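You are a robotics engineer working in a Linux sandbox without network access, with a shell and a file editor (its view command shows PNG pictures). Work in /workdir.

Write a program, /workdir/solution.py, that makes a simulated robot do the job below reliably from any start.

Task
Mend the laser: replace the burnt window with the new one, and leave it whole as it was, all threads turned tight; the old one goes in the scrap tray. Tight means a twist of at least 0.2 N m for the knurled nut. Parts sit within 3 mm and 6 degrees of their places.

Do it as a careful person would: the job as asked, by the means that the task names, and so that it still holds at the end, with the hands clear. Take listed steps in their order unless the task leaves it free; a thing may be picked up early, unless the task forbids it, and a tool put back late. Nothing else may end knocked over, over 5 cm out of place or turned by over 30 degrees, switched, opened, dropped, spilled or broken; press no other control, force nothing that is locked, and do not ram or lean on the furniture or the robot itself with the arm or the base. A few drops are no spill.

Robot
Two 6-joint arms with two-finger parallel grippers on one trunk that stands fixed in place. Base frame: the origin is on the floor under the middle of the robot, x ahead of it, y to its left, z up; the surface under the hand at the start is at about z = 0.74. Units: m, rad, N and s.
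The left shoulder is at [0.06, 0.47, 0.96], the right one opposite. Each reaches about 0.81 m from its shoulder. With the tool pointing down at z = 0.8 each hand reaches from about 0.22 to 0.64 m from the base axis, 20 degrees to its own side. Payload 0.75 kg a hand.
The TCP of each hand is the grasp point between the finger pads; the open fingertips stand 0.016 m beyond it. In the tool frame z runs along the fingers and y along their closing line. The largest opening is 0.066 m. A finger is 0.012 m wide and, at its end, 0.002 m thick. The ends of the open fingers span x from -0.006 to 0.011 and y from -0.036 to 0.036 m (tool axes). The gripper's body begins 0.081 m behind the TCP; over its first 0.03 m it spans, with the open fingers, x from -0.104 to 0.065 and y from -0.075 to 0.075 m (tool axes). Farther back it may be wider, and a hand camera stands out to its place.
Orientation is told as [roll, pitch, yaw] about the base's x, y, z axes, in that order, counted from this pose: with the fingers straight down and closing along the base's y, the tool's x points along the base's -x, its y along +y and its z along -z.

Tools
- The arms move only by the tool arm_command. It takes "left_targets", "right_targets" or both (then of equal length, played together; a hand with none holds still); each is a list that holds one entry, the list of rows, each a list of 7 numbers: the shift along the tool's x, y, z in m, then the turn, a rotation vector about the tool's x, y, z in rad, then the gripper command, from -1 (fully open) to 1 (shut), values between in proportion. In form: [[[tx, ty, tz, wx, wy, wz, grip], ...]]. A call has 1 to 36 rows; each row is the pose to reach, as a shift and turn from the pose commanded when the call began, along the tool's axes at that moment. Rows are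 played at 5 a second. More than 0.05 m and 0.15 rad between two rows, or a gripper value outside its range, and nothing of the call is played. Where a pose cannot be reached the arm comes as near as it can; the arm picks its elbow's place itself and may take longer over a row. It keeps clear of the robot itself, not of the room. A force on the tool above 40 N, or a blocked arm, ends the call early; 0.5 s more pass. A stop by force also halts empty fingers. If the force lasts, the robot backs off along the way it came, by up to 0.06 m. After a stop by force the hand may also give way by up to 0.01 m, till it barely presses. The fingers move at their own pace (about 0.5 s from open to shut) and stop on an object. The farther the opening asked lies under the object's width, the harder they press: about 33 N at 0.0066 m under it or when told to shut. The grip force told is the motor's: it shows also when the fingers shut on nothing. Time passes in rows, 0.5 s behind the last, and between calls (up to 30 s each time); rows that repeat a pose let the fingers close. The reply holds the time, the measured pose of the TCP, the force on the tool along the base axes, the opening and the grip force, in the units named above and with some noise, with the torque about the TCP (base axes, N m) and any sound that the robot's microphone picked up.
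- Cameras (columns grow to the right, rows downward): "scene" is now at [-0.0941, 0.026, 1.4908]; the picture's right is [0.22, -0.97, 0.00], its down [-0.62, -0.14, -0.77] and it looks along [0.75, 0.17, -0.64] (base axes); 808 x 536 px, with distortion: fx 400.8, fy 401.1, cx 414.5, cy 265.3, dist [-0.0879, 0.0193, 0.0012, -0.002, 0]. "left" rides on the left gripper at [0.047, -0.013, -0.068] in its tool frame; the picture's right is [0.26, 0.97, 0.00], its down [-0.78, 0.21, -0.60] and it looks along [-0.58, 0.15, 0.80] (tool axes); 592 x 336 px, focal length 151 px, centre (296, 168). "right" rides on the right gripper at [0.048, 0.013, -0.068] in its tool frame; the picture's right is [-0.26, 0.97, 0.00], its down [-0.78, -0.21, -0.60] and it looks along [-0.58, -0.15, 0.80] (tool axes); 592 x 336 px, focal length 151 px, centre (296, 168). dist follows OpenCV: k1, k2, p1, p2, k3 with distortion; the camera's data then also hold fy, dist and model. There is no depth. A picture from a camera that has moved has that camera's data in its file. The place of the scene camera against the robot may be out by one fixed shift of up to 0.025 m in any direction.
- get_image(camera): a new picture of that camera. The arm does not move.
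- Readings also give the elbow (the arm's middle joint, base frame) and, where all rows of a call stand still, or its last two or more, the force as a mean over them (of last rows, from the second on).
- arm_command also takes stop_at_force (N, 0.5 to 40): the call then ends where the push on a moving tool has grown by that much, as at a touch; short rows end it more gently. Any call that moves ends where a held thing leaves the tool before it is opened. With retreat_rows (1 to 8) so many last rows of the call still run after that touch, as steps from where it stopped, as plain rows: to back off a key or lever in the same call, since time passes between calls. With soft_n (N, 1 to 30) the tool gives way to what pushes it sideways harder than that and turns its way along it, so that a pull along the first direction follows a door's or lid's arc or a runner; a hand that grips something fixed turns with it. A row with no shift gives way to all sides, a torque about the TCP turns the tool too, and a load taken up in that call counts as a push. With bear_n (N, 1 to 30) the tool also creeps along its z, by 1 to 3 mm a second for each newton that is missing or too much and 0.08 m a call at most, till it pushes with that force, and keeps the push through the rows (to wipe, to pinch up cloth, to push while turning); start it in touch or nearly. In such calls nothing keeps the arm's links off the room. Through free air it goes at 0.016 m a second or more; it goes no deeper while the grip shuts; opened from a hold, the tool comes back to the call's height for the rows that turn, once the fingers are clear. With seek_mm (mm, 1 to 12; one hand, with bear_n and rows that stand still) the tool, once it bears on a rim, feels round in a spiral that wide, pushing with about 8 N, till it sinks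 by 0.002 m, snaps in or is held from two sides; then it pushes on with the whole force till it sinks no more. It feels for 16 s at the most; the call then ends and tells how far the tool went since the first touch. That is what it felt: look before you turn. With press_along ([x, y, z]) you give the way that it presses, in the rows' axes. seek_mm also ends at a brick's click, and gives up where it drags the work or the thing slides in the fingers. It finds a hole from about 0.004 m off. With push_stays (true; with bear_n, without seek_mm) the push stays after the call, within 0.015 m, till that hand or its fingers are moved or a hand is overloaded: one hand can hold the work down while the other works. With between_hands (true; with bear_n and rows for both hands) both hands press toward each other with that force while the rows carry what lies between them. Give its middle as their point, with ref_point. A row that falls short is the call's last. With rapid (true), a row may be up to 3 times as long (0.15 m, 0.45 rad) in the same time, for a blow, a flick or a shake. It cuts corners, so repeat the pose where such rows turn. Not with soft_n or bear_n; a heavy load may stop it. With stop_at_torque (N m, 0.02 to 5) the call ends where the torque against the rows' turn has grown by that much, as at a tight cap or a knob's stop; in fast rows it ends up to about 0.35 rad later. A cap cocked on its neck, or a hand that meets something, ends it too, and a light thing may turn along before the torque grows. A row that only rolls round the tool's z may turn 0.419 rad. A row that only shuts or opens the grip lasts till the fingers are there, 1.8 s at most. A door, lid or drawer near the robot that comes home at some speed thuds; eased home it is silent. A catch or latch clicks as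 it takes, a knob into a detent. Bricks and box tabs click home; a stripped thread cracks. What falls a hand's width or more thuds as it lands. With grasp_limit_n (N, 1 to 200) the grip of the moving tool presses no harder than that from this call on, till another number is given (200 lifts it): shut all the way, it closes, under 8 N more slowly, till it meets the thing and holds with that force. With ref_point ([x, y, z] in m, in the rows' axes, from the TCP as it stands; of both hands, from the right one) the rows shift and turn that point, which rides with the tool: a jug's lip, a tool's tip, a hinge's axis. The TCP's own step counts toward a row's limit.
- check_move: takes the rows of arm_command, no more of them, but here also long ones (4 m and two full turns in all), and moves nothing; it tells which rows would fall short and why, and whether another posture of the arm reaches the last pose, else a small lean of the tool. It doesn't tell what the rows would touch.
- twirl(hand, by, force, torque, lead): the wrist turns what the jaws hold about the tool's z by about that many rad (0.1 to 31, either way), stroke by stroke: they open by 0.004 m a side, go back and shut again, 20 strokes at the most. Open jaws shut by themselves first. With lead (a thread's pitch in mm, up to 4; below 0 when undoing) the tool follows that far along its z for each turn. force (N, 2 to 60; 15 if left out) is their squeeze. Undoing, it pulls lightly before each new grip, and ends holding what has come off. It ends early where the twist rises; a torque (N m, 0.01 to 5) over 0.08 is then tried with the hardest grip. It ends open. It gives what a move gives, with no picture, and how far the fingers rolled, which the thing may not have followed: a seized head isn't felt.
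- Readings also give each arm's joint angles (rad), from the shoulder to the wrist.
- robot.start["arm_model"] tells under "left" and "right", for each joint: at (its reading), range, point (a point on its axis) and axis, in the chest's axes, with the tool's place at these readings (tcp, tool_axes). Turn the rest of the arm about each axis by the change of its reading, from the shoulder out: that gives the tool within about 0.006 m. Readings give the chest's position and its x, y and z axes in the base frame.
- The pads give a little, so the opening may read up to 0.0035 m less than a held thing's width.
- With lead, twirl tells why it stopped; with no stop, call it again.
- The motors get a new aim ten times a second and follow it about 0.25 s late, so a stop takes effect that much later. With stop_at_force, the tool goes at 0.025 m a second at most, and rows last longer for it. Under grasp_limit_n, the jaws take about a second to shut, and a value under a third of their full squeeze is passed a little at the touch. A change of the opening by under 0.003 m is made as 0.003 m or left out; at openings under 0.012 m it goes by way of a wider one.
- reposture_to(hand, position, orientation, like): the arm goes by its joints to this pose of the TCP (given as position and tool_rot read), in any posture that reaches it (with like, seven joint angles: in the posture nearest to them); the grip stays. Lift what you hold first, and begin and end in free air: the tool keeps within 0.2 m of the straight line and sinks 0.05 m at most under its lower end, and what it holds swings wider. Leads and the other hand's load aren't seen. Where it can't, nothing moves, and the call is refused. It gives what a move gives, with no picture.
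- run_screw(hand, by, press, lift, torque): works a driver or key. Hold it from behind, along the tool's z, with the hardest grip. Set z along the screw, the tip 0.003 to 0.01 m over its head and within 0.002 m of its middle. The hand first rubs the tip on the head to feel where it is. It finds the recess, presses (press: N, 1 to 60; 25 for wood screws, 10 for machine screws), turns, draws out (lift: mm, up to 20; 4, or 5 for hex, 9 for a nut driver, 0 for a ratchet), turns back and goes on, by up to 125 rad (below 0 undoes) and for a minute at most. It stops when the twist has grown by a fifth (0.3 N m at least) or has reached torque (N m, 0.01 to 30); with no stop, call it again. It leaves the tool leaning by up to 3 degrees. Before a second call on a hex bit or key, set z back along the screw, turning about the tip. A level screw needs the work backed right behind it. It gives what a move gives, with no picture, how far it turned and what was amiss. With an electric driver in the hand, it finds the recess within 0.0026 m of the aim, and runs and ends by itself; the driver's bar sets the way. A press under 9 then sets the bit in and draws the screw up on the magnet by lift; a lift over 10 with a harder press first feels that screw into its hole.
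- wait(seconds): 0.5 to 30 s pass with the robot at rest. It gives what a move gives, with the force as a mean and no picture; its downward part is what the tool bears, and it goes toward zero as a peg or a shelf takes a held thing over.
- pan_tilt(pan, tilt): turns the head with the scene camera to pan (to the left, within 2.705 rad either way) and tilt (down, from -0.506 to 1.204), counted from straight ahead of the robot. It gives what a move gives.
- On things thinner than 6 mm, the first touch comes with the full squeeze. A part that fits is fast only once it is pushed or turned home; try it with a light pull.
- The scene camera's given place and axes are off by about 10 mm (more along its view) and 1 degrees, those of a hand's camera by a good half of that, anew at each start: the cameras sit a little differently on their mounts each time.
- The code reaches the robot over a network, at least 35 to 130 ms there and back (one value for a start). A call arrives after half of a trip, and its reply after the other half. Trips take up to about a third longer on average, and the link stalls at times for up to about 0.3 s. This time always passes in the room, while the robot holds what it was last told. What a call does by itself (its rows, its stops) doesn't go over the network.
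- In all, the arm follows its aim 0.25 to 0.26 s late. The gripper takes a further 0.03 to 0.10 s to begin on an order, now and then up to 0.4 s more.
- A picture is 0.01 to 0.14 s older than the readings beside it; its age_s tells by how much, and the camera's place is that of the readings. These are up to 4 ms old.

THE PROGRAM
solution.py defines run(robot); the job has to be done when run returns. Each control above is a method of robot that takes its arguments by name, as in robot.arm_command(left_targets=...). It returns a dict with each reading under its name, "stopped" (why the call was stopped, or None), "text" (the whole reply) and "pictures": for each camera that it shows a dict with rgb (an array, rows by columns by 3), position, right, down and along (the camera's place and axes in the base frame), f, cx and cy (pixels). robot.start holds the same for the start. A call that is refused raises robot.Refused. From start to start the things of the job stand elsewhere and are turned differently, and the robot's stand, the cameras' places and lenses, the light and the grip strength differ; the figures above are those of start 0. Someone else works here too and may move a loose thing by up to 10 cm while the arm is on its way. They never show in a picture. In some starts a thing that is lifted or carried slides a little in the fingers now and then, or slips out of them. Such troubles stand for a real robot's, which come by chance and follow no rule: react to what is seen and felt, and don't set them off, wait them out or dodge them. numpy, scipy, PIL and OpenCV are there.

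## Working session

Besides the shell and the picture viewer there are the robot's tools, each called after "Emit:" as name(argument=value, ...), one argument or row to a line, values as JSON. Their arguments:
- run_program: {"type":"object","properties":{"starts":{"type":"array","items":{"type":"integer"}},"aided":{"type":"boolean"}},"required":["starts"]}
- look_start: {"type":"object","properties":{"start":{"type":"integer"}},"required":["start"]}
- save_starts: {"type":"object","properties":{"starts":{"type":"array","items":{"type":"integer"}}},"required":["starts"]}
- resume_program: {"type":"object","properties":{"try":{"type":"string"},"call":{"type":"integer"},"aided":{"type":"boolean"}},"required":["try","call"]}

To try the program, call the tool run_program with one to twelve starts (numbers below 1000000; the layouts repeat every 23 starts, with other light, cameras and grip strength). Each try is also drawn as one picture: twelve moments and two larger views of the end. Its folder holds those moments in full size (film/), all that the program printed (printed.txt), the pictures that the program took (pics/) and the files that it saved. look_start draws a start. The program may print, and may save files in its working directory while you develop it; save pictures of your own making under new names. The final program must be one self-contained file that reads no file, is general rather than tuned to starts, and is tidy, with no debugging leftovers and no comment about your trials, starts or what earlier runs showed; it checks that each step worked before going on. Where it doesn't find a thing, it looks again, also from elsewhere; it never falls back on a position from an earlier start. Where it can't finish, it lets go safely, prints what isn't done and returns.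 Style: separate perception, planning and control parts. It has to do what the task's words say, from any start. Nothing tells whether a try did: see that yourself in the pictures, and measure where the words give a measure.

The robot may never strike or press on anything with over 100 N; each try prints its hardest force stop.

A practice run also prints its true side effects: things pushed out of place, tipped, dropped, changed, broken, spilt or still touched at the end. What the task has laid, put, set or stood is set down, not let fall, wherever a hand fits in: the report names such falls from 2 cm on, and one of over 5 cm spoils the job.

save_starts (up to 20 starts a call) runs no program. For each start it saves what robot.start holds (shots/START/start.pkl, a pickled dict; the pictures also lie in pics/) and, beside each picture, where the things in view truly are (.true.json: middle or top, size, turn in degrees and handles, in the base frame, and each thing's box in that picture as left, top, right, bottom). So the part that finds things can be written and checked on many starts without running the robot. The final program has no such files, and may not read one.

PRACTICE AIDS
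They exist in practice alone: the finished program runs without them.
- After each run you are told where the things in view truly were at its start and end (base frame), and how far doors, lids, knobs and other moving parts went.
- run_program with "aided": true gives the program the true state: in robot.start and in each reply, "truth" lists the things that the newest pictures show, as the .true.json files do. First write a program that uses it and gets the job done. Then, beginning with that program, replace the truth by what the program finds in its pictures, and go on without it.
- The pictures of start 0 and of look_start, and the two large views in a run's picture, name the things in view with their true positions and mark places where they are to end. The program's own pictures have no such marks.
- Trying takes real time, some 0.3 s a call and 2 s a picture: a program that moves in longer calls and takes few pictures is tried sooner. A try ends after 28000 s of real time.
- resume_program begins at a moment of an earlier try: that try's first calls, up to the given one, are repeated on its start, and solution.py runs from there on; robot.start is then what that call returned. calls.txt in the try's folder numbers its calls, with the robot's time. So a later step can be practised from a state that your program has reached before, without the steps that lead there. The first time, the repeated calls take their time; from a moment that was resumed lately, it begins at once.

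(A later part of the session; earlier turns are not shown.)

```bash
cd /workdir; cat dev/src/f_arm.py dev/src/h_job.py
```

```text
# ======================================================================
# Control: one arm
# ======================================================================

# How fast each joint's lead is learnt: in free air, on the studs, against a stop.
FREE = np.array([0.5, 0.7, 0.35, 0.4, 0.35, 0.4])
GUIDED = np.array([0.0, 0.7, 0.3, 0.0, 0.0, 0.0])
BLOCKED = np.zeros(6)


def grip_for(opening):
    return float(np.clip(1 - 2 * opening / FULL_OPENING, -1, 1))


class Arm:
    """Moves a hand to true poses in spite of soft, sticking joints.

    The motors' readings differ from the truth by twist and offset, which
    sightings keep up to date. A joint is ordered past its aim by the sag it has
    shown and, when it has to move, by its play as well. The shoulder can only
    move in jumps, so it stays put while the other joints do the fine work.
    """

    STAY, EASY_ELBOW = 0.011, 1.15
    SAG_PER_KG = np.array([0, -0.03, -0.015, 0, 0, 0])
    PLAY = np.array([0.0015, 0.022, 0.003, 0.003, 0.003, 0.006])
    SMALLEST = np.array([0.0006, 0.003, 0.002, 0.002, 0.002, 0.003])

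    def __init__(self, robot, side):
        self.robot, self.side, self.chain = robot, side, Chain(robot.start, side)
        self.twist, self.offset = np.eye(3), np.zeros(3)
        self.grip, self.mass = -1.0, 0.0
        self.sag, self.play = np.array([0, -0.022, 0, 0, 0, 0]), self.PLAY.copy()
        self._note(robot.start)
        self.order, self.aim = self.angles, self.angles

    def _note(self, reply):
        def value(name):
            return np.array(reply[f"{self.side}_{name}"], float)
        self.reading = pose(value("position"), Rotation.from_euler("xyz", value("tool_rot")).as_matrix() @ TOOL_DOWN)
        self.angles = self.chain.solve(self.reading, value("joint angles")[Chain.JOINTS])
        self.opening, self.force = float(value("width")), value("wrist_force")
        self.torque = value("wrist_torque")

    def anchor(self):
        """Makes the commanded pose a known one."""
        self._note(self.robot.reposture_to(
            hand=self.side, position=self.reading[:3, 3].tolist(),
            orientation=Rotation.from_matrix(self.reading[:3, :3] @ TOOL_DOWN).as_euler("xyz").tolist(),
            like=np.insert(self.order, 2, 0.0).tolist()))

    # ---- readings and truth

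    @property
    def tool(self):
        return self.as_true(self.reading)

    @property
    def aimed(self):
        return self.as_true(self.chain.tool(self.aim)[0])

    @property
    def twisting(self):
        """The clockwise torque that the hand puts on what it holds."""
        return -float(self.torque @ self.reading[:3, 2])

    def as_true(self, T):
        return pose(T[:3, 3] + self.offset, self.twist @ T[:3, :3])

    def as_read(self, T):
        return pose(T[:3, 3] - self.offset, self.twist.T @ T[:3, :3])

    def believe(self, tool):
        """Takes tool as the true pose at the present readings."""
        self.twist = tool[:3, :3] @ self.reading[:3, :3].T
        self.offset = tool[:3, 3] - self.reading[:3, 3]

    def reaches(self, T, **limits):
        return self.chain.reaches(self.as_read(T), **limits)

    # ---- joint orders

    def _play(self, orders, grips, **options):
        """Sends joint orders as rows of allowed length; tells whether all were played."""
        rows, last = [], self.order
        for order, grip in zip(orders, grips):
            order = np.clip(order, self.chain.range[:, 0] + 0.005, self.chain.range[:, 1] - 0.005)
            shift, spin = gap(self.chain.tool(last)[0], self.chain.tool(order)[0])
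            only_roll = not (order - last)[:ROLL].any()
            count = 1 + int(max(np.linalg.norm(shift) / 0.045, np.linalg.norm(spin) / (0.41 if only_roll else 0.145),
                                abs(order - last)[SHOULDER] / 0.07, abs(order - last)[ELBOW] / 0.1))
            rows += [(last + (order - last) * (i + 1) / count, grip) for i in range(count)]
            last = order
        while rows:
            count = next((i for i, row in enumerate(rows[:36]) if abs(row[0] - self.order).sum() > 4.5), 36)
            batch, rows = rows[:count], rows[count:]
            back = inverse(self.chain.tool(self.order)[0])
            steps = [(back @ self.chain.tool(order)[0], grip) for order, grip in batch]
            targets = [[float(v) for v in (*T[:3, 3], *turn_of(T[:3, :3]), grip)] for T, grip in steps]
            reply = self.robot.arm_command(**{f"{self.side}_targets": [targets]}, **options)
            self._note(reply)
            self.order, self.grip = batch[-1]
            if reply["stopped"] or "out of reach" in reply["text"]:
                self.order = self.aim = self.angles
                if "left the tool" in (reply["stopped"] or ""):
                    raise Slipped("it slipped out of the fingers")
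                if "stop_at_torque" not in options or "torque" not in (reply["stopped"] or ""):
                    raise Blocked(f"the {self.side} arm did not get through")
                return False
        return True

    def _follow(self, poses, learn, stay):
        aims = [self.aim]
        for T in poses:
            aims.append(self.chain.solve(self.chain.within_reach(T), aims[-1]))
        aims, before = np.array(aims[1:]), self.angles
        sinking = aims[:, SHOULDER] - before[SHOULDER]
        if sinking.max() < stay and -sinking.min() < (0.06 if self._strained() else stay):
            aims = np.array([self.chain.with_shoulder(aim, before[SHOULDER]) for aim in aims])
        orders, reached, ways = [], before, np.zeros(6)
        for aim in aims:
            moves = abs(aim - reached) > self.SMALLEST
            ways, reached = np.where(moves, np.sign(aim - reached), ways), np.where(moves, aim, reached)
            orders.append(aim + self.sag + ways * self.play)
        slack = (orders[0] - aims[0] + before - self.order)[SHOULDER]
        if abs(slack) > 0.015:
            orders.insert(0, self.order + slack * np.eye(6)[SHOULDER])
        if ways[SHOULDER]:
            orders += [orders[-1], orders[-1], orders[-1] - ways * self.play * np.eye(6)[SHOULDER]]
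        self._play(orders, [self.grip] * len(orders))
        self.aim = aims[-1]
        trail = learn * np.clip(self.aim - self.angles, -0.02, 0.02)
        trail[SHOULDER] *= abs(ways[SHOULDER])
        self.sag = np.clip(self.sag + trail * (1 - 0.25 * abs(ways)), -0.08, 0.05)
        self.play = np.clip(self.play + 0.25 * trail * ways, 0.7 * self.PLAY, 1.4 * self.PLAY)

    def _strained(self):
        """Whether the load is too far out for the shoulder to raise it."""
        return self.mass > 0.35 and self.chain.radius(self.reading) > 0.57

    def _draw_in(self, goal):
        """Shortens a long reach by one joint at a time.

        If the shoulder rises while the nearly straight elbow bends, their
        friction reads as a force that stops the arm. A heavy load is first swung
        inward by the wrist, unless it is only to go a short way.
        """
        aim = self.chain.solve(self.chain.within_reach(goal), self.aim)
        bend = min(aim[ELBOW], self.EASY_ELBOW) - self.aim[ELBOW]
        rise = self.angles[SHOULDER] - aim[SHOULDER]
        if self._strained():
            if rise < 0.06 or apart(self.reading, goal) < 0.025:
                return
            self._follow(self.chain.tuck(self.chain.tool(self.aim)[0], 0.5), BLOCKED, 0.06)
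        count = 1 + int(bend / 0.2)
        for part in [bend / count] * count if bend > 0.05 and rise > 2 * self.STAY else ():
            spare = min(0.15 * part, max(self.aim[ELBOW] - 0.45, 0))
            self._follow(self.chain.arc(self.aim, -0.52 * part, -spare), FREE, 0)
            self._follow(self.chain.arc(self.aim, 0, part + spare), BLOCKED, 3 * self.STAY)

    # ---- moves

    def glide(self, goal, pace=0.03, learn=FREE, stay=STAY):
        """Goes straight to a true pose; the shoulder stays if it would turn by less than stay."""
        if learn is FREE:
            self._draw_in(self.as_read(goal))
        start = self.chain.tool(self.aim)[0]
        self._follow(self.chain.path(start, self.as_read(goal), pace), learn, stay)

    def settle(self, goal, near=1.0 * MM, height=1.5 * MM, level=1.4 * DEG, rounds=8):
        """Repeats the aim until the readings show the hand there."""
        goal = self.as_true(self.chain.within_reach(self.as_read(goal)))
        for left in range(rounds, -1, -1):
            shift, spin = gap(self.tool, goal)
            if np.linalg.norm(shift[:2]) < near and abs(shift[2]) < height and np.linalg.norm(spin) < level:
                return True
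            if left:
                self.glide(goal, pace=0.01)
        return False

    def bear(self, mass):
        """Allows for a load of that mass from now on."""
        self.sag = self.sag + (mass - self.mass) * self.SAG_PER_KG
        self.mass = mass

    def open_to(self, opening):
        """Moves the fingers. A stop by force halts them and eases the arm, so they get a second order."""
        try:
            self._play([self.order] * 2, [grip_for(opening)] * 2)
        except Blocked:
            self._play([self.order] * 2, [grip_for(opening)] * 2)

    def spin(self, by, step=0.4, **options):
        """Rolls the hand about its own axis, clockwise as seen from behind."""
        count = int(abs(by) / step) + 1
        change = -self.chain.sign * by * np.eye(6)[ROLL]
        self.aim = self.aim + change
        orders = [self.order + change * (i + 1) / count for i in range(count)]
        return self._play(orders, [self.grip] * len(orders), **options)


# ======================================================================
# The job
# ======================================================================

class Job:
    """Takes the steps in their order, and takes one again when it has not worked out."""

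    TRIES = 6

    def __init__(self, robot):
        self.robot, self.bench, self.scout = robot, Bench(), Scout(robot)
        self.hands = [Hand(robot, side, self.bench) for side in ("left", "right")]
        bench = self.bench
        self.steps = [("lay the new window ready", self.lay_ready, bench.new)]
        self.steps += [(f"take off the {part.name}", self.take_off, part) for part in (*bench.nuts, bench.nozzle, bench.block)]
        self.steps += [("put the burnt window into the scrap tray", self.scrap, bench.burnt)]
        self.steps += [(f"put on the {part.name}", self.put_on, part) for part in (bench.new, bench.block, bench.nozzle)]
        self.steps += [(f"screw the {nut.name} tight", self.screw_on, nut) for nut in bench.nuts]
        self.steps += [("leave the burnt window in the scrap tray", self.check_scrap, bench.burnt)]

    def run(self):
        try:
            self.prepare()
            while self.steps:
                self.persist(*self.steps[0])
                self.steps.pop(0)
            print("The laser is mended, and the burnt window lies in the scrap tray.")
        except (Trouble, self.robot.Refused) as trouble:
            print(f"Stopped: {trouble}. Not done: " + "; ".join(step[0] for step in self.steps) + ".")
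        for hand in self.hands:
            self.clear_away(hand)

    # ---- knowing where things are

    def prepare(self):
        bench = self.bench
        for hand in self.hands:
            hand.arm.anchor()
            hand.rest()
        bench.place_laser(self.scout.find_laser(bench.laser_things(), bench.nozzle.seat))
        first = self.fitter(bench.nozzle)
        for hand in sorted(self.hands, key=lambda hand: hand is first):
            hand.calibrate()
            self.alone(hand).get_bearings()
        shift = pose((*-first.arm.offset[:2], 0))
        bench.place_laser(shift @ bench.laser)
        self.scout.error = shift @ self.scout.error
        for hand in self.hands:
            hand.arm.believe(shift @ hand.arm.tool)
        for part in (bench.tray, bench.new):
            self.search(part)

    def survey(self):
        for hand in self.hands:
            hand.rest()
        view = self.scout.view()
        self.bench.bare = Overview(view).bare_table()
        return view

    def hand_views(self, part, P, heights):
        """Views of a place from the empty hands, the nearer one first."""
        for hand in self.nearest_first(P):
            for T in () if hand.load else self.bench.hovers(hand.arm, part, P, heights):
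                yield self.alone(hand).look_from(T)

    def views(self, part, last):
        """The hands' views of the last known place of a part, and of those hidden from the scene camera."""
        x, y = self.bench.laser[:2, 3]
        places = [last[:2, 3], (0.26, 0.15), (0.26, -0.15), (x + 0.07, y - 0.12), (x + 0.07, y + 0.13), (0.4, 0.42), (0.4, -0.42)]
        for P in sorted((pose((*place, TABLE_Z)) for place in places), key=lambda P: apart(P, last)):
            yield from itertools.islice(self.hand_views(part, P, (0.2, 0.26)), 1)

    def inspect(self, part, guess):
        """How surely a part lies near a guess, in whatever way, and its pose. A nut has to show in two views."""
        views, fits, best = [], [], (0.0, None)
        for view in itertools.islice(self.hand_views(part, guess, (0.1, 0.15, 0.22)), 3):
            view.screens += self.bench.things(part)
            views.append(view)
            fits += [fit for fit in fit_fallen(view, part, guess, self.bench.laser, self.bench.flats(part))
                     if not self.bench.is_taken(part, fit[1])]
            best = max(((agreement(views, T) if part.kind is NUT else score, T) for score, T in fits),
                       key=lambda fit: fit[0], default=best)
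            if best[0] > 0.74 and len(views) > (part.kind is NUT):
                break
        return best

    def search(self, part, last=None):
        """Finds out where a part lies; one that was lost over the laser may lie on top of that."""
        bench, inspected = self.bench, []
        heights = (0, bench.stack, STUD_TOP) if last is not None and apart(last, bench.laser) < 0.12 else (0,)
        last, scene, best = bench.laser if last is None else last, self.survey(), (0.55, None)
        for view in itertools.chain([scene], self.views(part, last)):
            earlier = part.without if view is scene else None
            for guess, trust in suspects(view, earlier, part, bench.things(part, bench.tray), heights, last):
                in_the_air = guess[2, 3] > TABLE_Z and apart(guess, bench.laser) > 0.075
                known = trust < 1 and any(np.linalg.norm(gap(guess, other)[0]) < 0.02 for other in inspected)
                if in_the_air or known or unchanged(scene, part.without, part, guess, 0.1 if view is scene else 0.7):
                    continue
                score, seen = self.inspect(part, guess) if trust < 1 else (0.0, guess)
                best = max(best, (score + trust, seen), key=lambda fit: fit[0])
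                inspected.append(guess)
                if best[0] > 0.6:
                    part.pose = best[1]
                    return
        if best[1] is None:
            raise Trouble(f"the {part.name} is nowhere to be seen")
        part.pose = best[1]

    # ---- who does what

    def nearest_first(self, P):
        return sorted(self.hands, key=lambda hand: hand.arm.chain.radius(P) - 0.02 * hand.sign)

    def fitter(self, part):
        """The hand that is nearest to a part's seat."""
        return self.nearest_first(self.bench.seat(part))[0]

    def alone(self, hand):
        for other in self.hands:
            if other is not hand:
                other.rest()
        return hand

    def holder(self, part):
        return next((hand for hand in self.hands if hand.load is part), None)

    def laser_grip(self, part, P):
        """A grip on a part at P with which its fitter can also put it on the studs."""
        return next(self.bench.grips(self.fitter(part).arm, part, P, self.bench.suits_laser), None)

    def any_grip(self, part, P, suits=lambda part, grip: True):
        """A hand that can get at a part at P, and its grip: the nearer hand, unless the other can turn a nut farther."""
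        choices = [(hand, grip) for hand in self.nearest_first(P)
                   for grip in itertools.islice(self.bench.grips(hand.arm, part, P, suits), 1)]
        return min(choices, key=lambda choice: round(least_tilt(part.kind, choice[1])), default=None)

    def draw_out(self, part):
        """Pushes a plate over, or draws it aside, so that a hand can get at it."""
        for hand in self.nearest_first(part.pose) if part.kind is not NUT else ():
            for behind, shift in self.bench.topples(hand.arm, part) if on_edge(part.pose) else ():
                return self.alone(hand).topple(part, behind, shift)
            for press, shift in () if on_edge(part.pose) else self.bench.drags(hand.arm, part):
                if self.any_grip(part, shifted(part.pose, 0.7 * shift)):
                    return self.alone(hand).drag(part, press, shift)
        raise Trouble(f"no hand can get at the {part.name}")

    def get_hold(self, part):
        """The hand that holds a part, after picking it up if need be."""
        for _ in range(5):
            if self.holder(part):
                return self.holder(part)
            choice = self.any_grip(part, part.pose)
            if choice:
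                self.alone(choice[0]).pick(part, choice[1])
            else:
                self.draw_out(part)
                self.search(part, part.pose)
        raise Trouble(f"no hand gets a hold of the {part.name}")

    def reserved(self):
        """The spots that the heavy plates will need when they come off."""
        bench, taken = self.bench, []
        for plate in (plate for plate in (bench.nozzle, bench.block) if plate.seated):
            fitter = self.fitter(plate)
            spots = bench.spots(fitter.arm, plate, plate_grip(plate.kind, fitter.sign), taken)
            taken = taken + [(plate.half, spot) for spot in itertools.islice(spots, 1)]
        return taken

    def leads_on(self, part, P):
        """Whether its fitter can take a part from P, or the next grip there turns a fallen nut a stage farther."""
        def turns(_, grip):
            return least_tilt(NUT, grip) < tilt_of(P) - 0.9
        if upright(P):
            return self.laser_grip(part, P) is not None
        return self.any_grip(part, P, turns) is not None and turns(part, self.any_grip(part, P)[1])

    def park(self, hand):
        """Sets a hand's load down on the table, as upright as it can."""
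        part, grip = hand.load, inverse(hand.hold)
        for attitude in ways_down(part.kind, grip):
            for reserved in (self.reserved(), []):
                for spot in self.bench.spots(hand.arm, part, grip, reserved, self.fitter(part) is not hand, attitude):
                    if self.leads_on(part, settled(spot)):
                        return hand.lay(spot)
        raise Trouble(f"there is no room for the {part.name}")

    def is_ready(self, part):
        return self.bench.on_table(part) and self.laser_grip(part, part.pose) is not None

    def make_ready(self, part):
        """Moves a loose part by way of the table until its fitter can take it."""
        for _ in range(5):
            if not self.holder(part) and self.is_ready(part):
                return
            self.park(self.get_hold(part))
            if not upright(part.pose):
                self.search(part, part.pose)
        raise Trouble(f"the {part.name} lies awkwardly")

    def fetch(self, part):
        """Gets a loose part into the hand that fits it."""
        fitter = self.fitter(part)
        for _ in range(4):
            if fitter.load is not part or not self.bench.suits_laser(part, inverse(fitter.hold)):
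                self.make_ready(part)
                self.alone(fitter).pick(part, self.laser_grip(part, part.pose))
            if fitter.load is part:
                part.without = self.scout.view()
                return fitter
        raise Trouble(f"the fingers have no room at the {part.name}")

    # ---- the steps

    def lay_ready(self, part):
        """Moves a part within reach of its fitter, unless the whole laser is still in the way."""
        if self.holder(part) or self.any_grip(part, part.pose):
            self.make_ready(part)
        self.survey()

    def take_off(self, part):
        if part.seated:
            part.without, hand = self.scout.view(), self.alone(self.fitter(part))
            hand.unscrew(part) if part.kind is NUT else hand.lift_off(part)
        self.make_ready(part)

    def scrap(self, part):
        if part.seated:
            self.alone(self.fitter(part)).lift_off(part)
        if self.holder(part) or not self.bench.in_tray(part):
            self.get_hold(part).lay_in_tray()

    def put_on(self, part):
        if not part.seated:
            self.fetch(part).put_on()

    def screw_on(self, nut):
        if not nut.seated:
            self.fetch(nut).start_nut()
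        self.alone(self.fitter(nut)).tighten(nut)

    def check_scrap(self, part):
        if not self.holder(part):
            self.search(self.bench.tray)
            self.search(part, part.pose)
        self.scrap(part)

    # ---- when a step has not worked out

    def persist(self, name, step, part):
        for attempt in range(self.TRIES):
            try:
                if attempt:
                    self.recover(part)
                return step(part)
            except Trouble as trouble:
                if attempt == self.TRIES - 1:
                    raise
                print(f"Could not yet {name}: {trouble}.")

    def recover(self, part):
        """Gets the hands into free air and finds out where the part is now."""
        bench, hand = self.bench, self.holder(part)
        if hand and hand.holds():
            if apart(hand.arm.tool @ hand.hold, bench.seat(part)) < 0.01 and part.kind is not NUT:
                hand.slide_off()
            part.seated, part.pose = False, None
            if apart(hand.arm.tool, bench.laser) > 0.1:
                self.search(bench.tray)
            return
        last = hand.arm.tool if hand else part.pose
        for hand in self.hands:
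            hand.let_go()
            hand.rise()
        if last is None or apart(last, bench.laser) < 0.1:
            part.seated = self.alone(self.fitter(part)).sees_seated(part)
        if part.seated:
            part.pose = bench.seat(part)
        else:
            part.pose = last
            self.search(bench.tray)
            self.search(part, last)
            scene = self.survey()
            for other in bench.loose(part, bench.tray):
                if apart(other.pose, part.pose) < 0.2 and not unchanged(scene, part.without, other, other.pose):
                    with suppress(Trouble):
                        self.search(other, other.pose)

    def clear_away(self, hand):
        """Sets down whatever is still held, and takes the hand away."""
        for move in (lambda: hand.holds() and self.park(hand), hand.let_go, hand.rest):
            try:
                move()
            except (Trouble, self.robot.Refused) as trouble:
                print(f"While clearing away: {trouble}.")


def run(robot):
    Job(robot).run()
```

```bash
cd /workdir; cat dev/src/g_hand.py
```

```text
# ======================================================================
# Control: what a hand does with the parts
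# ======================================================================

class Hand:
    """An arm with its camera; load is the part in its fingers, hold that part's pose in the tool frame."""

    HEADROOM = 28 * MM
    STROKE = 3.1
    STROKE_OPENING = 38 * MM
    TIGHT, TIGHT_ENOUGH = 0.43, 0.3

    def __init__(self, robot, side, bench):
        self.arm, self.bench = Arm(robot, side), bench
        self.eye, self.sign = Eye(robot, self.arm), self.arm.chain.sign
        self.load, self.hold = None, np.eye(4)

    # ---- getting about

    def _go(self, goal, pace=0.01, **limits):
        self.arm.glide(goal, pace)
        return self.arm.settle(goal, **limits)

    def _aloft(self, T):
        """The pose, raised so that the hand and its load clear everything on the table."""
        lowest = (T @ self.hold)[2, 3] if self.load else T[2, 3] - FINGERTIP[2] - 8 * MM
        return shifted(T, UP * max(self.bench.top + self.HEADROOM - lowest, 0))

    def rise(self):
        start = shifted(self.arm.aimed, UP * (self.arm.tool[2, 3] - self.arm.aimed[2, 3]))
        way = self._aloft(start)[2, 3] - start[2, 3]
        if way > 0.045:
            self.arm.glide(shifted(start, UP * 0.025), 0.008)
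        if way > 0.008:
            self.arm.glide(shifted(start, UP * way), 0.02)

    def travel(self, goal):
        """Goes up, over and down to a pose."""
        if apart(self.arm.tool, goal) > 0.02 or np.linalg.norm(gap(self.arm.tool, goal)[1]) > 0.3:
            self.rise()
            self.arm.glide(self._aloft(goal))
        if abs(self.arm.aimed[2, 3] - goal[2, 3]) > MM or apart(self.arm.aimed, goal) > MM:
            self.arm.glide(goal, 0.02)

    def rest(self):
        """Goes aside, out of the other arm's way and of the scene camera's sight."""
        place = (0.29, self.sign * 0.42, 1.05)
        goal = pose(place, self.arm.aimed[:3, :3]) if self.load else hand_pose(place, 0)
        if apart(self.arm.tool, goal) > 0.03:
            self.travel(goal)

    # ---- looking

    def calibrate(self):
        self.arm.open_to(FULL_OPENING)
        for x, y, yaw in ((0.32, 0.25, 0), (0.33, 0.38, 0), (0.3, 0.2, 0.8), (0.3, 0.3, -0.8)):
            self.travel(hand_pose((x, self.sign * y, TABLE_Z + 0.12), self.sign * yaw, (0, 0.25, 0)))
            if self.eye.calibrate():
                return
        raise Trouble("a hand's camera does not show its fingers")

    def lookout(self, T, swing=0.0):
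        """A pose from which the camera has a free sight of the place of T."""
        away = (T[:3, 3] - self.arm.chain.shoulder)[:2]
        place = self.arm.chain.shoulder[:2] + unit(away) * np.clip(np.linalg.norm(away), 0.3, 0.59)
        return hand_pose((*place, TABLE_Z + 0.215), np.arctan2(away[1], away[0]) + self.sign * np.pi / 2 + swing)

    def get_bearings(self):
        """Learns how the readings differ from the truth, from two sightings of the laser that agree."""
        arm, nozzle, beliefs = self.arm, self.bench.nozzle, []
        for swing in (0, 0.6, -0.6, 1.1, -1.1, 0.3):
            self.travel(self.lookout(self.bench.laser, self.sign * swing))
            view = self.eye.view()
            for seen in Overview(view).search(NOZZLE, nozzle.seat[2, 3], 1):
                if apart(seen, nozzle.pose) < 0.07:
                    shift = pose(nozzle.pose[:3, 3] - seen[:3, 3])
                    arm.believe(shift @ arm.tool)
                    view.correct(shift)
            if self.eye.sight(view, self.bench.laser_things(), 0.05, 0.009, tries=10):
                belief = pose(arm.offset, arm.twist)
                misses = (gap(belief, other) for other in beliefs)
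                if any(np.linalg.norm(shift) < 6 * MM and np.linalg.norm(spin) < 2 * DEG for shift, spin in misses):
                    return
                beliefs.append(belief)
        raise Trouble("a hand's camera does not find the laser")

    def look_from(self, T):
        """The view from a pose, set right by the laser where that is near."""
        self.arm.open_to(FULL_OPENING)
        self.travel(T)
        return self._sight(0.01, 6 * MM, needed=False) if apart(T, self.bench.laser) < 0.2 else self.eye.view()

    def _check_hold(self):
        """Measures how the load sits in the fingers; returns the view that shows it."""
        kind, tool, view = self.load.kind, self.arm.tool, self.eye.view()
        if abs(self.arm.opening - kind.width) > 4 * MM:
            raise Slipped("it is not in the fingers")
        doubt = np.array([0.012, 0.002, 0.001, 0.5 * MM, 2 * MM, 3 * MM] if kind is NUT else
                         [0.06, 0.015, 0.015, MM, 3 * MM, 3 * MM])
        for widening, least in ((1, 0.55), (3, 0.55), (1, 0.42)):
            seen = fit_thing(view, kind.shape, tool @ self.hold, doubt * widening, 4 * widening, least)
            if seen is not None:
                self.hold = inverse(tool) @ seen
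                view.screens += swollen([(kind.shape, seen)], 1.5 * MM)
                return view
        raise Trouble("it does not show between the fingers")

    def _view(self):
        return self._check_hold() if self.load else self.eye.view()

    def _sight(self, angle=0.012, distance=2.5 * MM, without=None, needed=True):
        """Corrects the hand's pose by the laser, and measures the hold on its load."""
        # Seen from above, the seams between the plates crowd together and would mislead the fit.
        view, buried = self._view(), self.bench.buried()
        view.screens += [(plate.kind.shape, plate.pose) for plate in buried]
        things = self.bench.laser_things(self.load, without, *buried)
        if not self.eye.sight(view, things, angle, distance) and needed:
            if not self.eye.sight(view, things, 2 * angle, 2 * distance, 6):
                raise Trouble("the laser does not show under the hand")
        return view

    def _find(self, part, distance, angle):
        """Measures the pose of a part near where it was last seen."""
        view = self._view()
        view.screens += self.bench.laser_things(part)
        if not follow(view, part, distance, angle):
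            raise Trouble(f"the {part.name} is not where it was")
        return view

    def sees_seated(self, part):
        """Whether a part sits in its place on the laser, or a nut at least on its stud."""
        seat = self.bench.seat(part)
        raised, doubt, leeway = np.array((3, 4, 7) if part.kind is NUT else (0, 1.5, 3.5)) * MM
        guess = shifted(seat, UP * raised)
        self.travel(self._aloft(self._over(part)))
        view = self.eye.view()
        view.screens += [(part.kind.shape, guess)]
        self.eye.sight(view, self.bench.laser_things(part), 0.012, 3 * MM)
        view.screens.pop()
        seen = fit_thing(view, part.kind.shape, guess, [0.02, 0.02, 0.005, MM, MM, doubt])
        return (seen is not None and Overview(view).shows(part.kind, seen) and apart(seen, seat) < 4 * MM
                and abs(seen[2, 3] - guess[2, 3]) < leeway and tilt_of(seen) < 5 * DEG)

    def _over(self, part):
        """The tool's pose on a part in its seat."""
        if part.kind is NUT:
            return stroke_pose(self.arm, self.bench.seat(part)[:3, 3], -1)
        return self.bench.seat(part) @ plate_grip(part.kind, self.sign)

    # ---- gripping and letting go

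    def _grip(self, part, goal, opening):
        """Shuts the fingers on a part, at the right height and on nothing else."""
        arm = self.arm
        for highest in np.array([2.3, 3 if part.seated else 4, 3 if part.seated else 5]) * MM:
            self._go(goal, 0.005, height=MM)
            if -2 * MM < arm.tool[2, 3] - goal[2, 3] < highest and apart(arm.tool, goal) < 4 * MM:
                arm.open_to(0)
                if abs(arm.opening - part.kind.width) < 2.5 * MM and -2.3 * MM < arm.tool[2, 3] - goal[2, 3] < highest:
                    self.load, self.hold = part, squared(inverse(arm.tool) @ part.pose)
                    arm.bear(part.kind.mass)
                    return
                too_wide = arm.opening > part.kind.width + 2.5 * MM
                arm.open_to(opening)
                goal = shifted(goal, UP * 1.5 * MM * too_wide)
            arm.glide(backed(goal, 0.012), 0.005)
        raise Trouble(f"the fingers do not get a hold of the {part.name}")

    def let_go(self, opening=FULL_OPENING):
        self.load = None
        self.arm.open_to(opening)
        self.arm.bear(0)

    def holds(self):
        return self.load is not None and abs(self.arm.opening - self.load.kind.width) < 4 * MM

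    def _carrying(self, P):
        """The tool's pose that puts the load at P."""
        return P @ inverse(self.hold)

    def _touch_down(self, goal):
        """Sinks past a pose until the load is stopped; tells how far over it that is."""
        arm, hanging = self.arm, self.arm.force[2]
        with suppress(Blocked):
            for depth in np.arange(3, 16, 3) * MM:
                arm.glide(shifted(goal, -UP * depth), 0.003, BLOCKED)
                short = arm.tool[2, 3] - goal[2, 3] + depth
                if short > (3.5 if depth > 4 * MM else 7) * MM or short > 2.5 * MM and arm.force[2] > hanging + 17:
                    break
        return arm.tool[2, 3] - goal[2, 3]

    # ---- on the table

    def _close_in(self, part, grip, opening):
        """Brings the hand to just short of its pose on a loose part; tells whether it has room to go on.

        On the way it measures that part and whatever lies close to the fingers.
        """
        arm, bench, expected = self.arm, self.bench, part.pose
        arm.open_to(opening)
        self.travel(backed(part.pose @ grip, 0.08))
        if clearance([(BODY_BULK, bench.laser)], approach(part.pose @ grip, opening)) < bench.CLOSE:
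            self._sight(0.004, 6 * MM, needed=False)
        view = self._find(part, 10 * MM, 0.08)
        view.screens += [(part.kind.shape, part.pose)]
        for other in bench.neighbours(part, approach(part.pose @ grip, opening)):
            follow(view, other, 8 * MM, 0.04)
        T, moved = part.pose @ grip, apart(part.pose, expected) > 0.015
        if clearance(bench.solids(part), approach(T, opening)) < 0 or moved and not bench.hand_fits(arm, part, T, opening, 0):
            return False
        self._go(backed(T, 0.03), near=3 * MM, height=4 * MM)
        self._find(part, 3 * MM, 0.02)
        return True

    def pick(self, part, grip):
        """Picks up a loose part, unless a close look shows that the grip will not do."""
        opening = self.bench.opening(self.arm, part, part.pose, grip)
        part.tried.append(part.pose @ grip)
        if not self._close_in(part, grip, opening):
            return
        self._grip(part, part.pose @ grip, opening)
        if part.kind is not NUT and apart(part.pose, self.bench.laser) < 0.01:
            return self.slide_off()
        self.arm.glide(shifted(self.arm.tool, UP * 0.02), 0.005)
        self._check_hold()
        part.pose, part.tried = None, []

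    def topple(self, part, behind, shift):
        """Pushes over a plate that stands on its edge."""
        arm, grip = self.arm, inverse(part.pose) @ behind
        if self._close_in(part, grip, Bench.PRESS_OPENING):
            behind = part.pose @ grip
            self._go(behind, 0.006, near=3 * MM, height=2.5 * MM)
            part.pose = level_pose((*(part.pose[:3, 3] + shift / 2)[:2], TABLE_Z), yaw_of(part.pose))
            arm.glide(shifted(behind, shift), 0.005, BLOCKED)
            arm.glide(backed(shifted(behind, shift), 0.04), 0.008)

    def drag(self, part, press, shift):
        """Draws a plate along the table with the fingertips on its top."""
        arm, grip = self.arm, inverse(part.pose) @ press
        if not self._close_in(part, grip, Bench.PRESS_OPENING):
            return
        self._go(shifted(part.pose @ grip, UP * 5 * MM), 0.005, near=2 * MM, height=2.5 * MM)
        self._touch_down(part.pose @ grip)
        pressing = shifted(part.pose @ grip, UP * (arm.tool[2, 3] - (part.pose @ grip)[2, 3] - 8 * MM))
        part.pose = shifted(part.pose, shift)
        arm.glide(shifted(pressing, shift), 0.005, BLOCKED)
        arm.glide(backed(part.pose @ grip, 0.03), 0.008)

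    def lay(self, spot):
        """Sets the load down at a pose and lets go; sees that it stays there if it stands upright."""
        part, arm = self.load, self.arm
        self.travel(shifted(self._carrying(spot), UP * 0.03))
        self._check_hold()
        self._go(shifted(self._carrying(spot), UP * 0.01), near=3 * MM, height=4 * MM)
        if self._touch_down(self._carrying(spot)) > 8 * MM:
            raise Trouble(f"something lies under the {part.name}")
        part.pose, goal = settled(pose((*(arm.tool @ self.hold)[:2, 3], spot[2, 3]), spot[:3, :3])), self._carrying(spot)
        self.let_go(part.kind.width + Bench.ROOMY[0])
        arm.glide(backed(goal, 0.045), 0.008)
        if upright(part.pose):
            self._find(part, 5 * MM, 0.04)

    def lay_in_tray(self):
        tray, grip = self.bench.tray, inverse(self.hold)

        def spot():
            middle = level_pose((*tray.pose[:2, 3], TABLE_Z + TRAY_FLOOR), yaw_of(tray.pose))
            for P in sorted((middle, middle @ HALF_TURN), key=lambda P: self.arm.chain.stretch(P @ grip)):
                if self.arm.reaches(P @ grip, stretch=0.6):
                    return P
            raise Trouble("the scrap tray is out of reach")
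        self.travel(shifted(self._carrying(spot()), UP * 0.055))
        self._find(tray, 8 * MM, 0.05)
        self.lay(spot())

    # ---- plates on the studs

    def _plate_at(self, height):
        """The tool's pose that holds a plate over the studs, with its underside at a height."""
        seat = self.bench.seat_for(self.load, inverse(self.hold), self.arm)
        return self._carrying(shifted(seat, UP * (height - self.load.seat[2, 3])))

    def _load_height(self):
        return (self.arm.tool @ self.hold)[2, 3] - TABLE_Z

    def _draw_up(self, height):
        """Draws the held plate straight up the studs to at least a height; returns the view that shows it there."""
        aim = self._load_height()
        for _ in range(12):
            aim = min(aim + 0.01, self._load_height() + 0.016)
            self.arm.glide(self._plate_at(aim), 0.003, GUIDED)
            if self._load_height() >= height:
                view = self._check_hold()
                if self._load_height() >= height:
                    return view
        raise Trouble(f"the {self.load.name} sticks on the studs")

    def _let_down(self):
        """Lowers the held plate along the studs into its seat, and lets go."""
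        part, arm = self.load, self.arm
        for height in np.arange(self._load_height() - 8 * MM, part.seat[2, 3] + 2 * MM, -8 * MM):
            arm.glide(self._plate_at(height), 0.003, GUIDED)
            if arm.tool[2, 3] > self._plate_at(height)[2, 3] + 9 * MM:
                raise Trouble(f"the {part.name} sticks on the studs")
        self._check_hold()
        goal = self._plate_at(part.seat[2, 3])
        if self._touch_down(goal) > 4 * MM:
            raise Trouble(f"the {part.name} does not go down to its seat")
        part.seated, part.pose = True, goal @ self.hold
        self.let_go()
        arm.glide(shifted(goal, UP * 0.025), 0.008)

    def _catches_block(self):
        """Whether the fingertips reach under the thin nozzle, or the block is seen to rise with it."""
        view = self._draw_up(self.load.seat[2, 3] + 8 * MM)
        view.screens.pop()
        too_deep = carry(inverse(self.hold), FINGER[:2])[:, 2].min() < 0.4 * MM
        return too_deep or Overview(view).shows_fitting(self.arm.tool @ self.hold)

    def lift_off(self, part):
        """Takes a plate off the studs, gripping it higher after each time that the grip was too deep."""
        arm, goal = self.arm, shifted(self._over(part), UP * MM * len(part.tried))
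        arm.open_to(FULL_OPENING)
        self.travel(self._aloft(goal))
        self._sight(0.025, 5 * MM)
        self._go(shifted(goal, UP * 0.022), near=2 * MM, height=3 * MM)
        if not Overview(self._sight()).shows(part.kind, part.pose):
            part.without = None
            raise Trouble(f"the {part.name} is not on the laser")
        self._grip(part, goal, FULL_OPENING)
        self._check_hold()
        if part.kind is NOZZLE and self._catches_block():
            part.tried.append(goal)
            self._let_down()
            raise Trouble("the fingers catch the air jet block as well")
        self.slide_off()

    def slide_off(self):
        """Draws the held plate clear of the studs."""
        part, clear = self.load, STUD_TOP + 8 * MM
        if self._load_height() < clear:
            self._draw_up(clear)
        part.seated, part.pose, part.tried = False, None, []

    def _line_up_plate(self):
        """Brings a plate over the studs. The laser is sighted from beside it, where the plate does not hide it."""
        goal_at, aside = self._plate_at, np.array([-0.035, 0, 0])
        self.travel(self._aloft(shifted(goal_at(STUD_TOP + 0.03), aside)))
        self._check_hold()
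        self._go(shifted(goal_at(STUD_TOP + 0.02), aside), near=3 * MM, height=4 * MM)
        self._sight(0.02, 4 * MM)
        self._go(shifted(goal_at(STUD_TOP + 0.012), aside / 2), 0.005, near=2 * MM, height=3 * MM)
        self._sight(0.008, 1.5 * MM, needed=False)
        self._go(goal_at(STUD_TOP + 0.008), 0.005, near=1.2 * MM, height=2.5 * MM)
        self._sight(0.003, MM, needed=False)

    def _landings(self, goal_at):
        """Yields the aims for setting the load on the studs' tips: their middle, then round that.

        Before each one the load hangs just over the tips. Where it has come
        down beside its aim, the next aim allows for that.
        """
        arm, name = self.arm, self.load.name
        around, drift = ring_marks((0, 0, 0), 1.3 * MM, 6)[0], np.zeros(3)
        for aside in (*np.zeros((3, 3)), *around[::2], *around[1::2]):
            def aim_at(height, by=aside - drift):
                return shifted(goal_at(height), by)
            self._go(aim_at(STUD_TOP + 3.5 * MM), 0.003, near=0.7 * MM, height=2 * MM)
            yield aim_at
            drift = drift + 0.5 * (gap(goal_at(STUD_TOP) @ self.hold, arm.tool @ self.hold)[0] - aside) * (1, 1, 0)
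            arm.glide(aim_at(STUD_TOP + 5 * MM), 0.004, BLOCKED)
        raise Trouble(f"the {name} does not go onto the studs")

    def put_on(self):
        """Threads the held plate onto the studs and lowers it into its seat."""
        part, arm = self.load, self.arm
        self._line_up_plate()
        for aim_at in self._landings(self._plate_at):
            arm.glide(aim_at(STUD_TOP - 4 * MM), 0.002, GUIDED)
            if arm.tool[2, 3] > aim_at(STUD_TOP - 4.5 * MM)[2, 3]:
                arm.glide(aim_at(STUD_TOP - 9 * MM), 0.003, BLOCKED)
            self._check_hold()
            holes = carry(arm.tool @ self.hold, [(0, -STUD_Y, 0), (0, STUD_Y, 0)])
            if holes[:, 2].max() < TABLE_Z + STUD_TOP - 3 * MM:
                break
            if np.ptp(holes[:, 2]) > 5 * MM:
                raise Trouble("only one of its holes takes a stud")
        self._let_down()
        if not self.sees_seated(part):
            raise Trouble(f"the {part.name} does not sit right")

    # ---- nuts on the studs

    def _on_nut(self, nut, way):
        """The tool's pose for a stroke on a nut, which rises half a millimetre with each half turn."""
        return stroke_pose(self.arm, self.bench.seat(nut)[:3, 3] + UP * min(nut.half_turns, 10) * 0.5 * MM, way)

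    def _come_over(self, nut, way):
        self.arm.open_to(50 * MM)
        self.travel(self._aloft(self._on_nut(nut, way)))
        self._sight(0.02, 4 * MM)
        self._go(shifted(self._on_nut(nut, way), UP * 0.025), near=2 * MM, height=3 * MM)
        self._sight()
        self._go(self._on_nut(nut, way), 0.006)

    def _bite(self, nut, way):
        """Shuts the fingers on a nut for the next stroke."""
        self.arm.settle(self._on_nut(nut, way), 1.5 * MM, 2.2 * MM, rounds=5)
        self.arm.open_to(0)
        if abs(self.arm.opening - NUT.width) > 3 * MM:
            raise Trouble(f"the fingers miss the {nut.name}")

    def _comes_free(self, height, pull):
        """Whether the gripped nut rises from a height by more than its thread allows, if need be under a light pull."""
        arm, free = self.arm, height + 2.2 * MM
        start = shifted(arm.aimed, UP * (arm.tool[2, 3] - arm.aimed[2, 3]))
        if arm.tool[2, 3] > free or not pull:
            return arm.tool[2, 3] > free
        with suppress(Blocked):
            arm.glide(shifted(start, UP * 7 * MM), 0.004, BLOCKED, 0)
        if arm.tool[2, 3] > free:
            return True
        with suppress(Blocked):
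            arm.glide(start, 0.005, BLOCKED, 0)
        return False

    def unscrew(self, nut):
        arm = self.arm
        self._come_over(nut, -1)
        for _ in range(24):
            self._bite(nut, -1)
            height = arm.tool[2, 3]
            arm.spin(-self.STROKE)
            nut.half_turns += 1
            if nut.half_turns > 8 and self._comes_free(height, nut.half_turns > 10):
                pads = (arm.tool @ inverse(FROM_PADS))[:3, 3]
                self.load, self.hold = nut, squared(inverse(arm.tool) @ pose(pads - UP * NUT_PADS))
                arm.glide(shifted(arm.aimed, UP * 0.03), 0.004, GUIDED)
                self._check_hold()
                nut.seated, nut.pose = False, None
                return
            arm.open_to(self.STROKE_OPENING)
            arm.spin(self.STROKE)
        raise Trouble(f"the {nut.name} does not come off")

    def _sight_stud(self, view, nut):
        """Sets the aim right by the stud itself, for the plates lie on the studs with some play."""
        seat, plates = self.bench.seat(nut), self.bench.plates
        view.screens += [(plate.kind.shape, plate.pose) for plate in plates]
        seen = fit_thing(view, STUD_END, seat, [1e-4] * 3 + [1.2 * MM, 1.2 * MM, 0.1 * MM])
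        if seen is not None:
            shift = pose(seat[:3, 3] - seen[:3, 3])
            self.arm.believe(shift @ self.arm.tool)
            for plate in plates:
                plate.pose = shift @ plate.pose

    def _line_up_nut(self, goal_at):
        """Brings a nut over its stud; goal_at gives the tool's pose for a height of its underside."""
        self.travel(self._aloft(goal_at(STUD_TOP + 0.03)))
        self._go(goal_at(STUD_TOP + 0.03), near=4 * MM, height=5 * MM)
        self._sight_stud(self._sight(0.02, 4 * MM), self.load)
        self._go(goal_at(STUD_TOP + 0.012), 0.005, near=2 * MM, height=3 * MM)
        self._sight(0.015, 3 * MM)
        self._go(goal_at(STUD_TOP + 0.006), 0.005, near=1.2 * MM, height=2.5 * MM)
        self._sight(0.008, 1.2 * MM)

    def start_nut(self):
        """Sets the held nut on its stud and gives it the first half turn."""
        nut, arm = self.load, self.arm
        stud = self.bench.seat(nut)[:3, 3] - UP * nut.seat[2, 3]

        def goal_at(height):
            T = stroke_pose(arm, stud + UP * height, 1)
            return shifted(T, stud + UP * height - (T @ self.hold)[:3, 3])
        self._line_up_nut(goal_at)
        for aim_at in self._landings(goal_at):
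            arm.glide(aim_at(STUD_TOP - 3 * MM), 0.0015, BLOCKED, 0.04)
            self._touch_down(aim_at(THREAD_START))
            self._sight(0.008, 1.5 * MM)
            P = arm.tool @ self.hold
            if P[2, 3] < TABLE_Z + THREAD_START + 2.5 * MM and apart(P, self.bench.seat(nut)) < 3.5 * MM:
                break
        arm.spin(self.STROKE, 0.2)
        nut.seated, nut.pose, nut.half_turns = True, self.bench.seat(nut), 12
        self.let_go(self.STROKE_OPENING)
        arm.spin(-self.STROKE)

    def _twist_home(self):
        """Turns a nut that has met resistance on in small steps; tells whether it got tight."""
        twists = [0.0]
        while len(twists) < 20 and twists[-1] < self.TIGHT:
            self.arm.spin(0.05)
            twists.append(self.arm.twisting)
            if len(twists) > 6 and twists[-1] < twists[-6] + 0.04:
                break
        return twists[-1] > self.TIGHT_ENOUGH

    def tighten(self, nut):
        arm = self.arm
        if apart(arm.tool, nut.pose) > 8 * MM or arm.tool[2, 3] > self._on_nut(nut, 1)[2, 3] + 0.01:
            self._come_over(nut, 1)
        for _ in range(24):
            self._bite(nut, 1)
            start = arm.aim[ROLL]
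            tight = not arm.spin(self.STROKE, 0.2, stop_at_torque=0.15) and self._twist_home()
            nut.half_turns = 0 if tight else max(nut.half_turns - 1, 0)
            arm.open_to(50 * MM if tight else self.STROKE_OPENING)
            if tight:
                return self._check_nut(nut)
            arm.spin(-abs(arm.aim[ROLL] - start))
        raise Trouble(f"the {nut.name} does not get tight")

    def _check_nut(self, nut):
        """Sees that a tight nut is right down on the nozzle."""
        self.arm.glide(shifted(self.arm.aimed, UP * 0.025), 0.008)
        view = self._sight(without=nut)
        seen = fit_thing(view, NUT.shape, nut.pose, [0.01, 0.01, 0.001, 0.7 * MM, 0.7 * MM, 3 * MM])
        if seen is None or seen[2, 3] > nut.pose[2, 3] + 3.5 * MM:
            raise Trouble(f"the {nut.name} is not down on the nozzle")
```

```bash
cd /workdir; cat dev/ed.py; cat dev/dbg.py dev/dbg2.py dev/dbg7.py; cat dev/ev.sh; ls runs/053_start348/
```

```text
def sub(f, a, b):
    p='/workdir/dev/src/'+f; s=open(p).read(); assert s.count(a)==1,(f,s.count(a),a); open(p,'w').write(s.replace(a,b))
import pickle, time
np.set_printoptions(precision=1, suppress=True, linewidth=220)
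LOGF = open('log.txt', 'w')
def log(*a):
    LOGF.write(' '.join(str(x) for x in a)+'\n'); LOGF.flush()
PICS = []
class Spy:
    def __init__(s, robot):
        s._r = robot; s.start = robot.start; s.Refused = robot.Refused; s.n = 0; s.last = robot.start; s.truth = robot.start.get('truth')
    def __getattr__(s, name):
        f = getattr(s._r, name)
        def call(**k):
            s.n += 1
            try: r = f(**k)
            except Exception as e:
                log(f'#{s.n} {name} REFUSED', e); raise
            if r.get('truth'): s.truth = r['truth']
            if name == 'get_image':
                log(f'#{s.n} image', k['camera'])
                PICS.append(dict(n=s.n, cam=k['camera'], pic={a: b for a, b in r['pictures'][k['camera']].items() if a != 'rgb'}, read={a: b for a, b in s.last.items() if a not in ('pictures', 'text', 'truth')}, truth=r.get('truth')))
                pickle.dump(PICS, open('pics.pkl', 'wb'))
                return r
            if 'left_position' not in r:
                log(f'#{s.n} {name}', r['text'][:300]); return r
            s.last = r
            side = k.get('hand') or ('right' if 'right_targets' in k else 'left')
            o = {a: b for a, b in k.items() if not a.endswith('targets') and a != 'hand'}
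            rows = k.get(side + '_targets')
            mv = '' if not rows else f'{len(rows[0])}r {np.array(rows[0][-1][:3])*1000} g{rows[0][-1][6]:.2f}'
            extra = [l for l in r['text'].split('\n') if l and not l.startswith(('time_s', 'left_', 'right_', 'chest', 'head', 'left joints', 'right joints', 'stopped', 'stops so far'))]
            g = lambda n: np.array(r[f'{side}_{n}'])
            log(f"#{s.n} t{r['time_s']:.0f} {name[:3]} {side[0]} {mv} {o or ''} p{g('position')*1000} r{np.degrees(g('tool_rot'))} F{g('wrist_force')} T{(g('wrist_torque')*100).round()} w{g('width')*1000:.1f} gf{g('gripper_force')}", r['stopped'] or '', extra or '')
            return r
        return call

def _wrap(cls, name, show):
    f = getattr(cls, name)
    def g(self, *a, **k):
        n = SPY[0].n
        try: r = f(self, *a, **k)
        except Trouble as e:
            if not getattr(e, 'told', 0): e.told = 1; log(f'!! TROUBLE in {name}: {e}')
            raise
        try: s = show(self, r, SPY[0].n-n, *a, **k)
        except Exception as e: s = f'SHOWFAIL {name} {e}'
        if s: log(s)
        return r
    setattr(cls, name, g)
SPY = []
def _tr(part=None):
    return [(t['name'][:4], (np.array(t['centre'])*1000).round().tolist(), t['yaw'], t['tilt']) for t in SPY[0].truth or [] if 'centre' in t and (part is None or t['name'].split()[-1] == part.name.split()[-1])]
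_P = lambda T: None if T is None else f'{T[:3,3]*1000} {turn_of(T[:3,:3])/DEG}'
_wrap(Fit, '__init__', lambda s, r, n, *a, **k: f'   fit {s.score:.2f} {s.count} ' + (f'{s.change[:3]/DEG} {s.change[3:]*1000}' if s.count else ''))
_wrap(Eye, 'sight', lambda s, r, n, *a, **k: f'  sight {r} twist {turn_of(s.arm.twist)/DEG} offset {s.arm.offset*1000}')
_wrap(Arm, 'settle', lambda s, r, n, g, *a, **k: f'  settle {r} {n} {gap(s.tool, g)[0]*1000} {gap(s.tool, g)[1]/DEG} st {s.chain.stretch(s.reading):.3f}')
_wrap(Hand, '_check_hold', lambda s, r, n, *a: f'  held {_P(s.arm.tool @ s.hold)} in {s.hold[:3,3]*1000} {_tr(s.load)}')
_wrap(Hand, '_sight', lambda s, r, n, *a, **k: s.load and f'  toseat {gap(s.bench.seat(s.load), s.arm.tool @ s.hold)[0]*1000} tilt {tilt_of(s.arm.tool @ s.hold)/DEG:.1f}')
_wrap(Hand, '_find', lambda s, r, n, p, *a: f'  found {_P(p.pose)} {_tr(p)}')
_wrap(Hand, '_touch_down', lambda s, r, n, *a: f'  touch {r*1000:.1f} {n}')
_wrap(Hand, '_comes_free', lambda s, r, n, *a: f'  free {r} {n}')
_wrap(Hand, '_twist_home', lambda s, r, n, *a: f'  twist {r} {n} {s.arm.twisting:.2f}')
_wrap(Hand, '_grip', lambda s, r, n, p, g, o: f'  grip {s.arm.opening*1000:.1f} {gap(s.arm.tool, g)[0]*1000} {n}')
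_wrap(Hand, 'sees_seated', lambda s, r, n, *a: f'  seated {r}')
_wrap(Job, 'inspect', lambda s, r, n, p, g: f"= inspect {_P(g)} -> {r[0]:.2f} {_P(r[1])} {_tr(p)}")
_wrap(Job, 'search', lambda s, r, n, p, *a: f'= search {p.name} {_P(p.pose)} {_tr(p)}')
for _n in 'calibrate get_bearings topple drag pick lay lay_in_tray lift_off put_on unscrew start_nut tighten'.split():
    _wrap(Hand, _n, lambda s, r, n, *a, _n=_n: f'= {_n} {s.arm.side} done in {n}')
FITS = []
_NAMES = {id(v): k for k, v in dict(BODY=BODY, NUT=NUT.shape, NOZZLE=NOZZLE.shape, BLOCK=BLOCK.shape, WINDOW=WINDOW.shape, TRAY=TRAY.shape, STUD_END=STUD_END, FALLEN_NUT=FALLEN_NUT).items()}
def _raw(things): return [(_NAMES.get(id(sh)) or [(s.corners, s.planes) for s in sh if hasattr(s, 'planes')], T) for sh, T in things]
def _keep(s, r, n, *a, **k):
    if s.things:
        FITS.append(dict(n=SPY[0].n, camera=s.view.camera, screens=_raw(s.view.screens), things=_raw(s.things), pivot=s.pivot, doubt=s.doubt, tries=a[4] if len(a) > 4 else 4, score=s.score, motion=s.motion))
        pickle.dump(FITS, open('fits.pkl', 'wb'))
_wrap(Fit, '__init__', _keep)
def _dump(job, failed=False):
    b = job.bench
    state = dict(without=[p.without and job.steps[0][2] is p and cv2.imencode('.jpg', p.without.rgb, [cv2.IMWRITE_JPEG_QUALITY, 93])[1].tobytes() for p in b.parts], failed=failed, loads=[(h.load and b.parts.index(h.load), h.hold) for h in job.hands], steps=len(job.steps), laser=b.laser, bare=np.packbits(b.bare), error=job.scout.error, parts=[(p.pose, p.seated, p.half_turns) for p in b.parts],
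                 hands=[(h.eye.mount, {k: getattr(h.arm, k) for k in 'twist offset order aim sag play grip mass'.split()}) for h in job.hands])
    import zlib, base64
    open(f'state{len(job.steps):02d}_{SPY[0].n}.py', 'w').write('STATE=' + repr(base64.b64encode(zlib.compress(pickle.dumps(state)))) + '\n')
def _restore(job):
    import zlib, base64
    s = pickle.loads(zlib.decompress(base64.b64decode(STATE))); b = job.bench
    b.laser = s['laser']; b.bare = np.unpackbits(s['bare'])[:190*420].reshape(190, 420).astype(bool); job.scout.error = s['error']
    for p, v in zip(b.parts, s['parts']): p.pose, p.seated, p.half_turns = v
    for h, (m, d) in zip(job.hands, s['hands']): h.eye.mount = m; h.arm.__dict__.update(d)
    job.steps[:] = job.steps[-s['steps']:]
    for h, (i, hold) in zip(job.hands, s.get('loads', ())): h.load, h.hold = i and b.parts[i], hold
    for p, w in zip(b.parts, s.get('without', ())):
        if w: v = job.scout.view(); p.without = View(dict(rgb=cv2.imdecode(np.frombuffer(w, np.uint8), 1), f=v.focal[0], fy=v.focal[1], cx=v.centre[0]+.5, cy=v.centre[1]+.5, dist=v.warp), v.camera)
    if s.get('failed'):
        name, step, part = job.steps[0]; first = [1]
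        def again(part):
            if first: first.pop(); raise Trouble('resumed')
            return step(part)
        job.steps[0] = (name, again, part)
_recover = Job.recover
def _r2(job, part):
    h = job.hands[0]
    with suppress(Trouble): h.arm._play([h.arm.order], [h.arm.grip])
    _dump(job, True); log(f'-- RECOVER state{len(job.steps):02d}_{SPY[0].n}')
    return _recover(job, part)
Job.recover = _r2
JOB = []
_persist = Job.persist
def _p2(job, name, step, part):
    h = job.hands[0]; h.arm._play([h.arm.order], [h.arm.grip])
    _dump(job); log(f'== STEP {job.steps[0][0]} t={SPY[0].last["time_s"]:.0f} real={time.time()-T0:.0f}')
    return _persist(job, name, step, part)
Job.persist = _p2
T0 = time.time()
if 'STATE' in globals(): Job.prepare = _restore
_print = print
def print(*a): log('PRINT', *a); _print(*a)
def run(robot):
    SPY.append(Spy(robot))
    JOB.append(Job(SPY[0]))
    try: (MAIN if 'MAIN' in globals() else Job.run)(JOB[0])
    except Exception:
        import traceback; t = traceback.format_exc(); log(t); _print('CRASH', t[-300:])
    log(f'== END real={time.time()-T0:.0f}')
# practice only: the first grip on the seated nozzle is made too deep, to exercise the check for the block
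_DEEP = [1]
_plain_grip = Hand._grip
def _deep(self, part, goal, opening):
    if part.kind is NOZZLE and part.seated and _DEEP:
        _DEEP.pop(); goal = shifted(goal, -UP * 2.2 * MM); log('-- DROP deep grip')
    return _plain_grip(self, part, goal, opening)
Hand._grip = _deep
#!/bin/bash
# ev.sh RUN [pattern]: the events about a part
grep -n "DROP\|RECOVER\|TROUBLE\|^= inspect\|^= search\|  found\|^= pick\|^= lay\|^== STEP\|  held\|  touch\|  grip\|^= topple\|^= drag" /workdir/runs/$1/log.txt | grep -v "search scrap" | sed -E "s/ +/ /g; s/\[ /[/g; s/\.0([],])/\1/g; s/'[a-z ]{4}', //g; s/, / /g" | cut -c1-${W:-190}
calls.txt
film
film.png
fits.pkl
log.txt
pics
pics.pkl
printed.txt
solution.py
state04_508.py
state04_563.py
state04_584.py
state04_605.py
state04_626.py
state04_647.py
state05_445.py
state06_402.py
state07_364.py
state08_329.py
state09_289.py
state10_179.py
state11_90.py
state12_51.py
```

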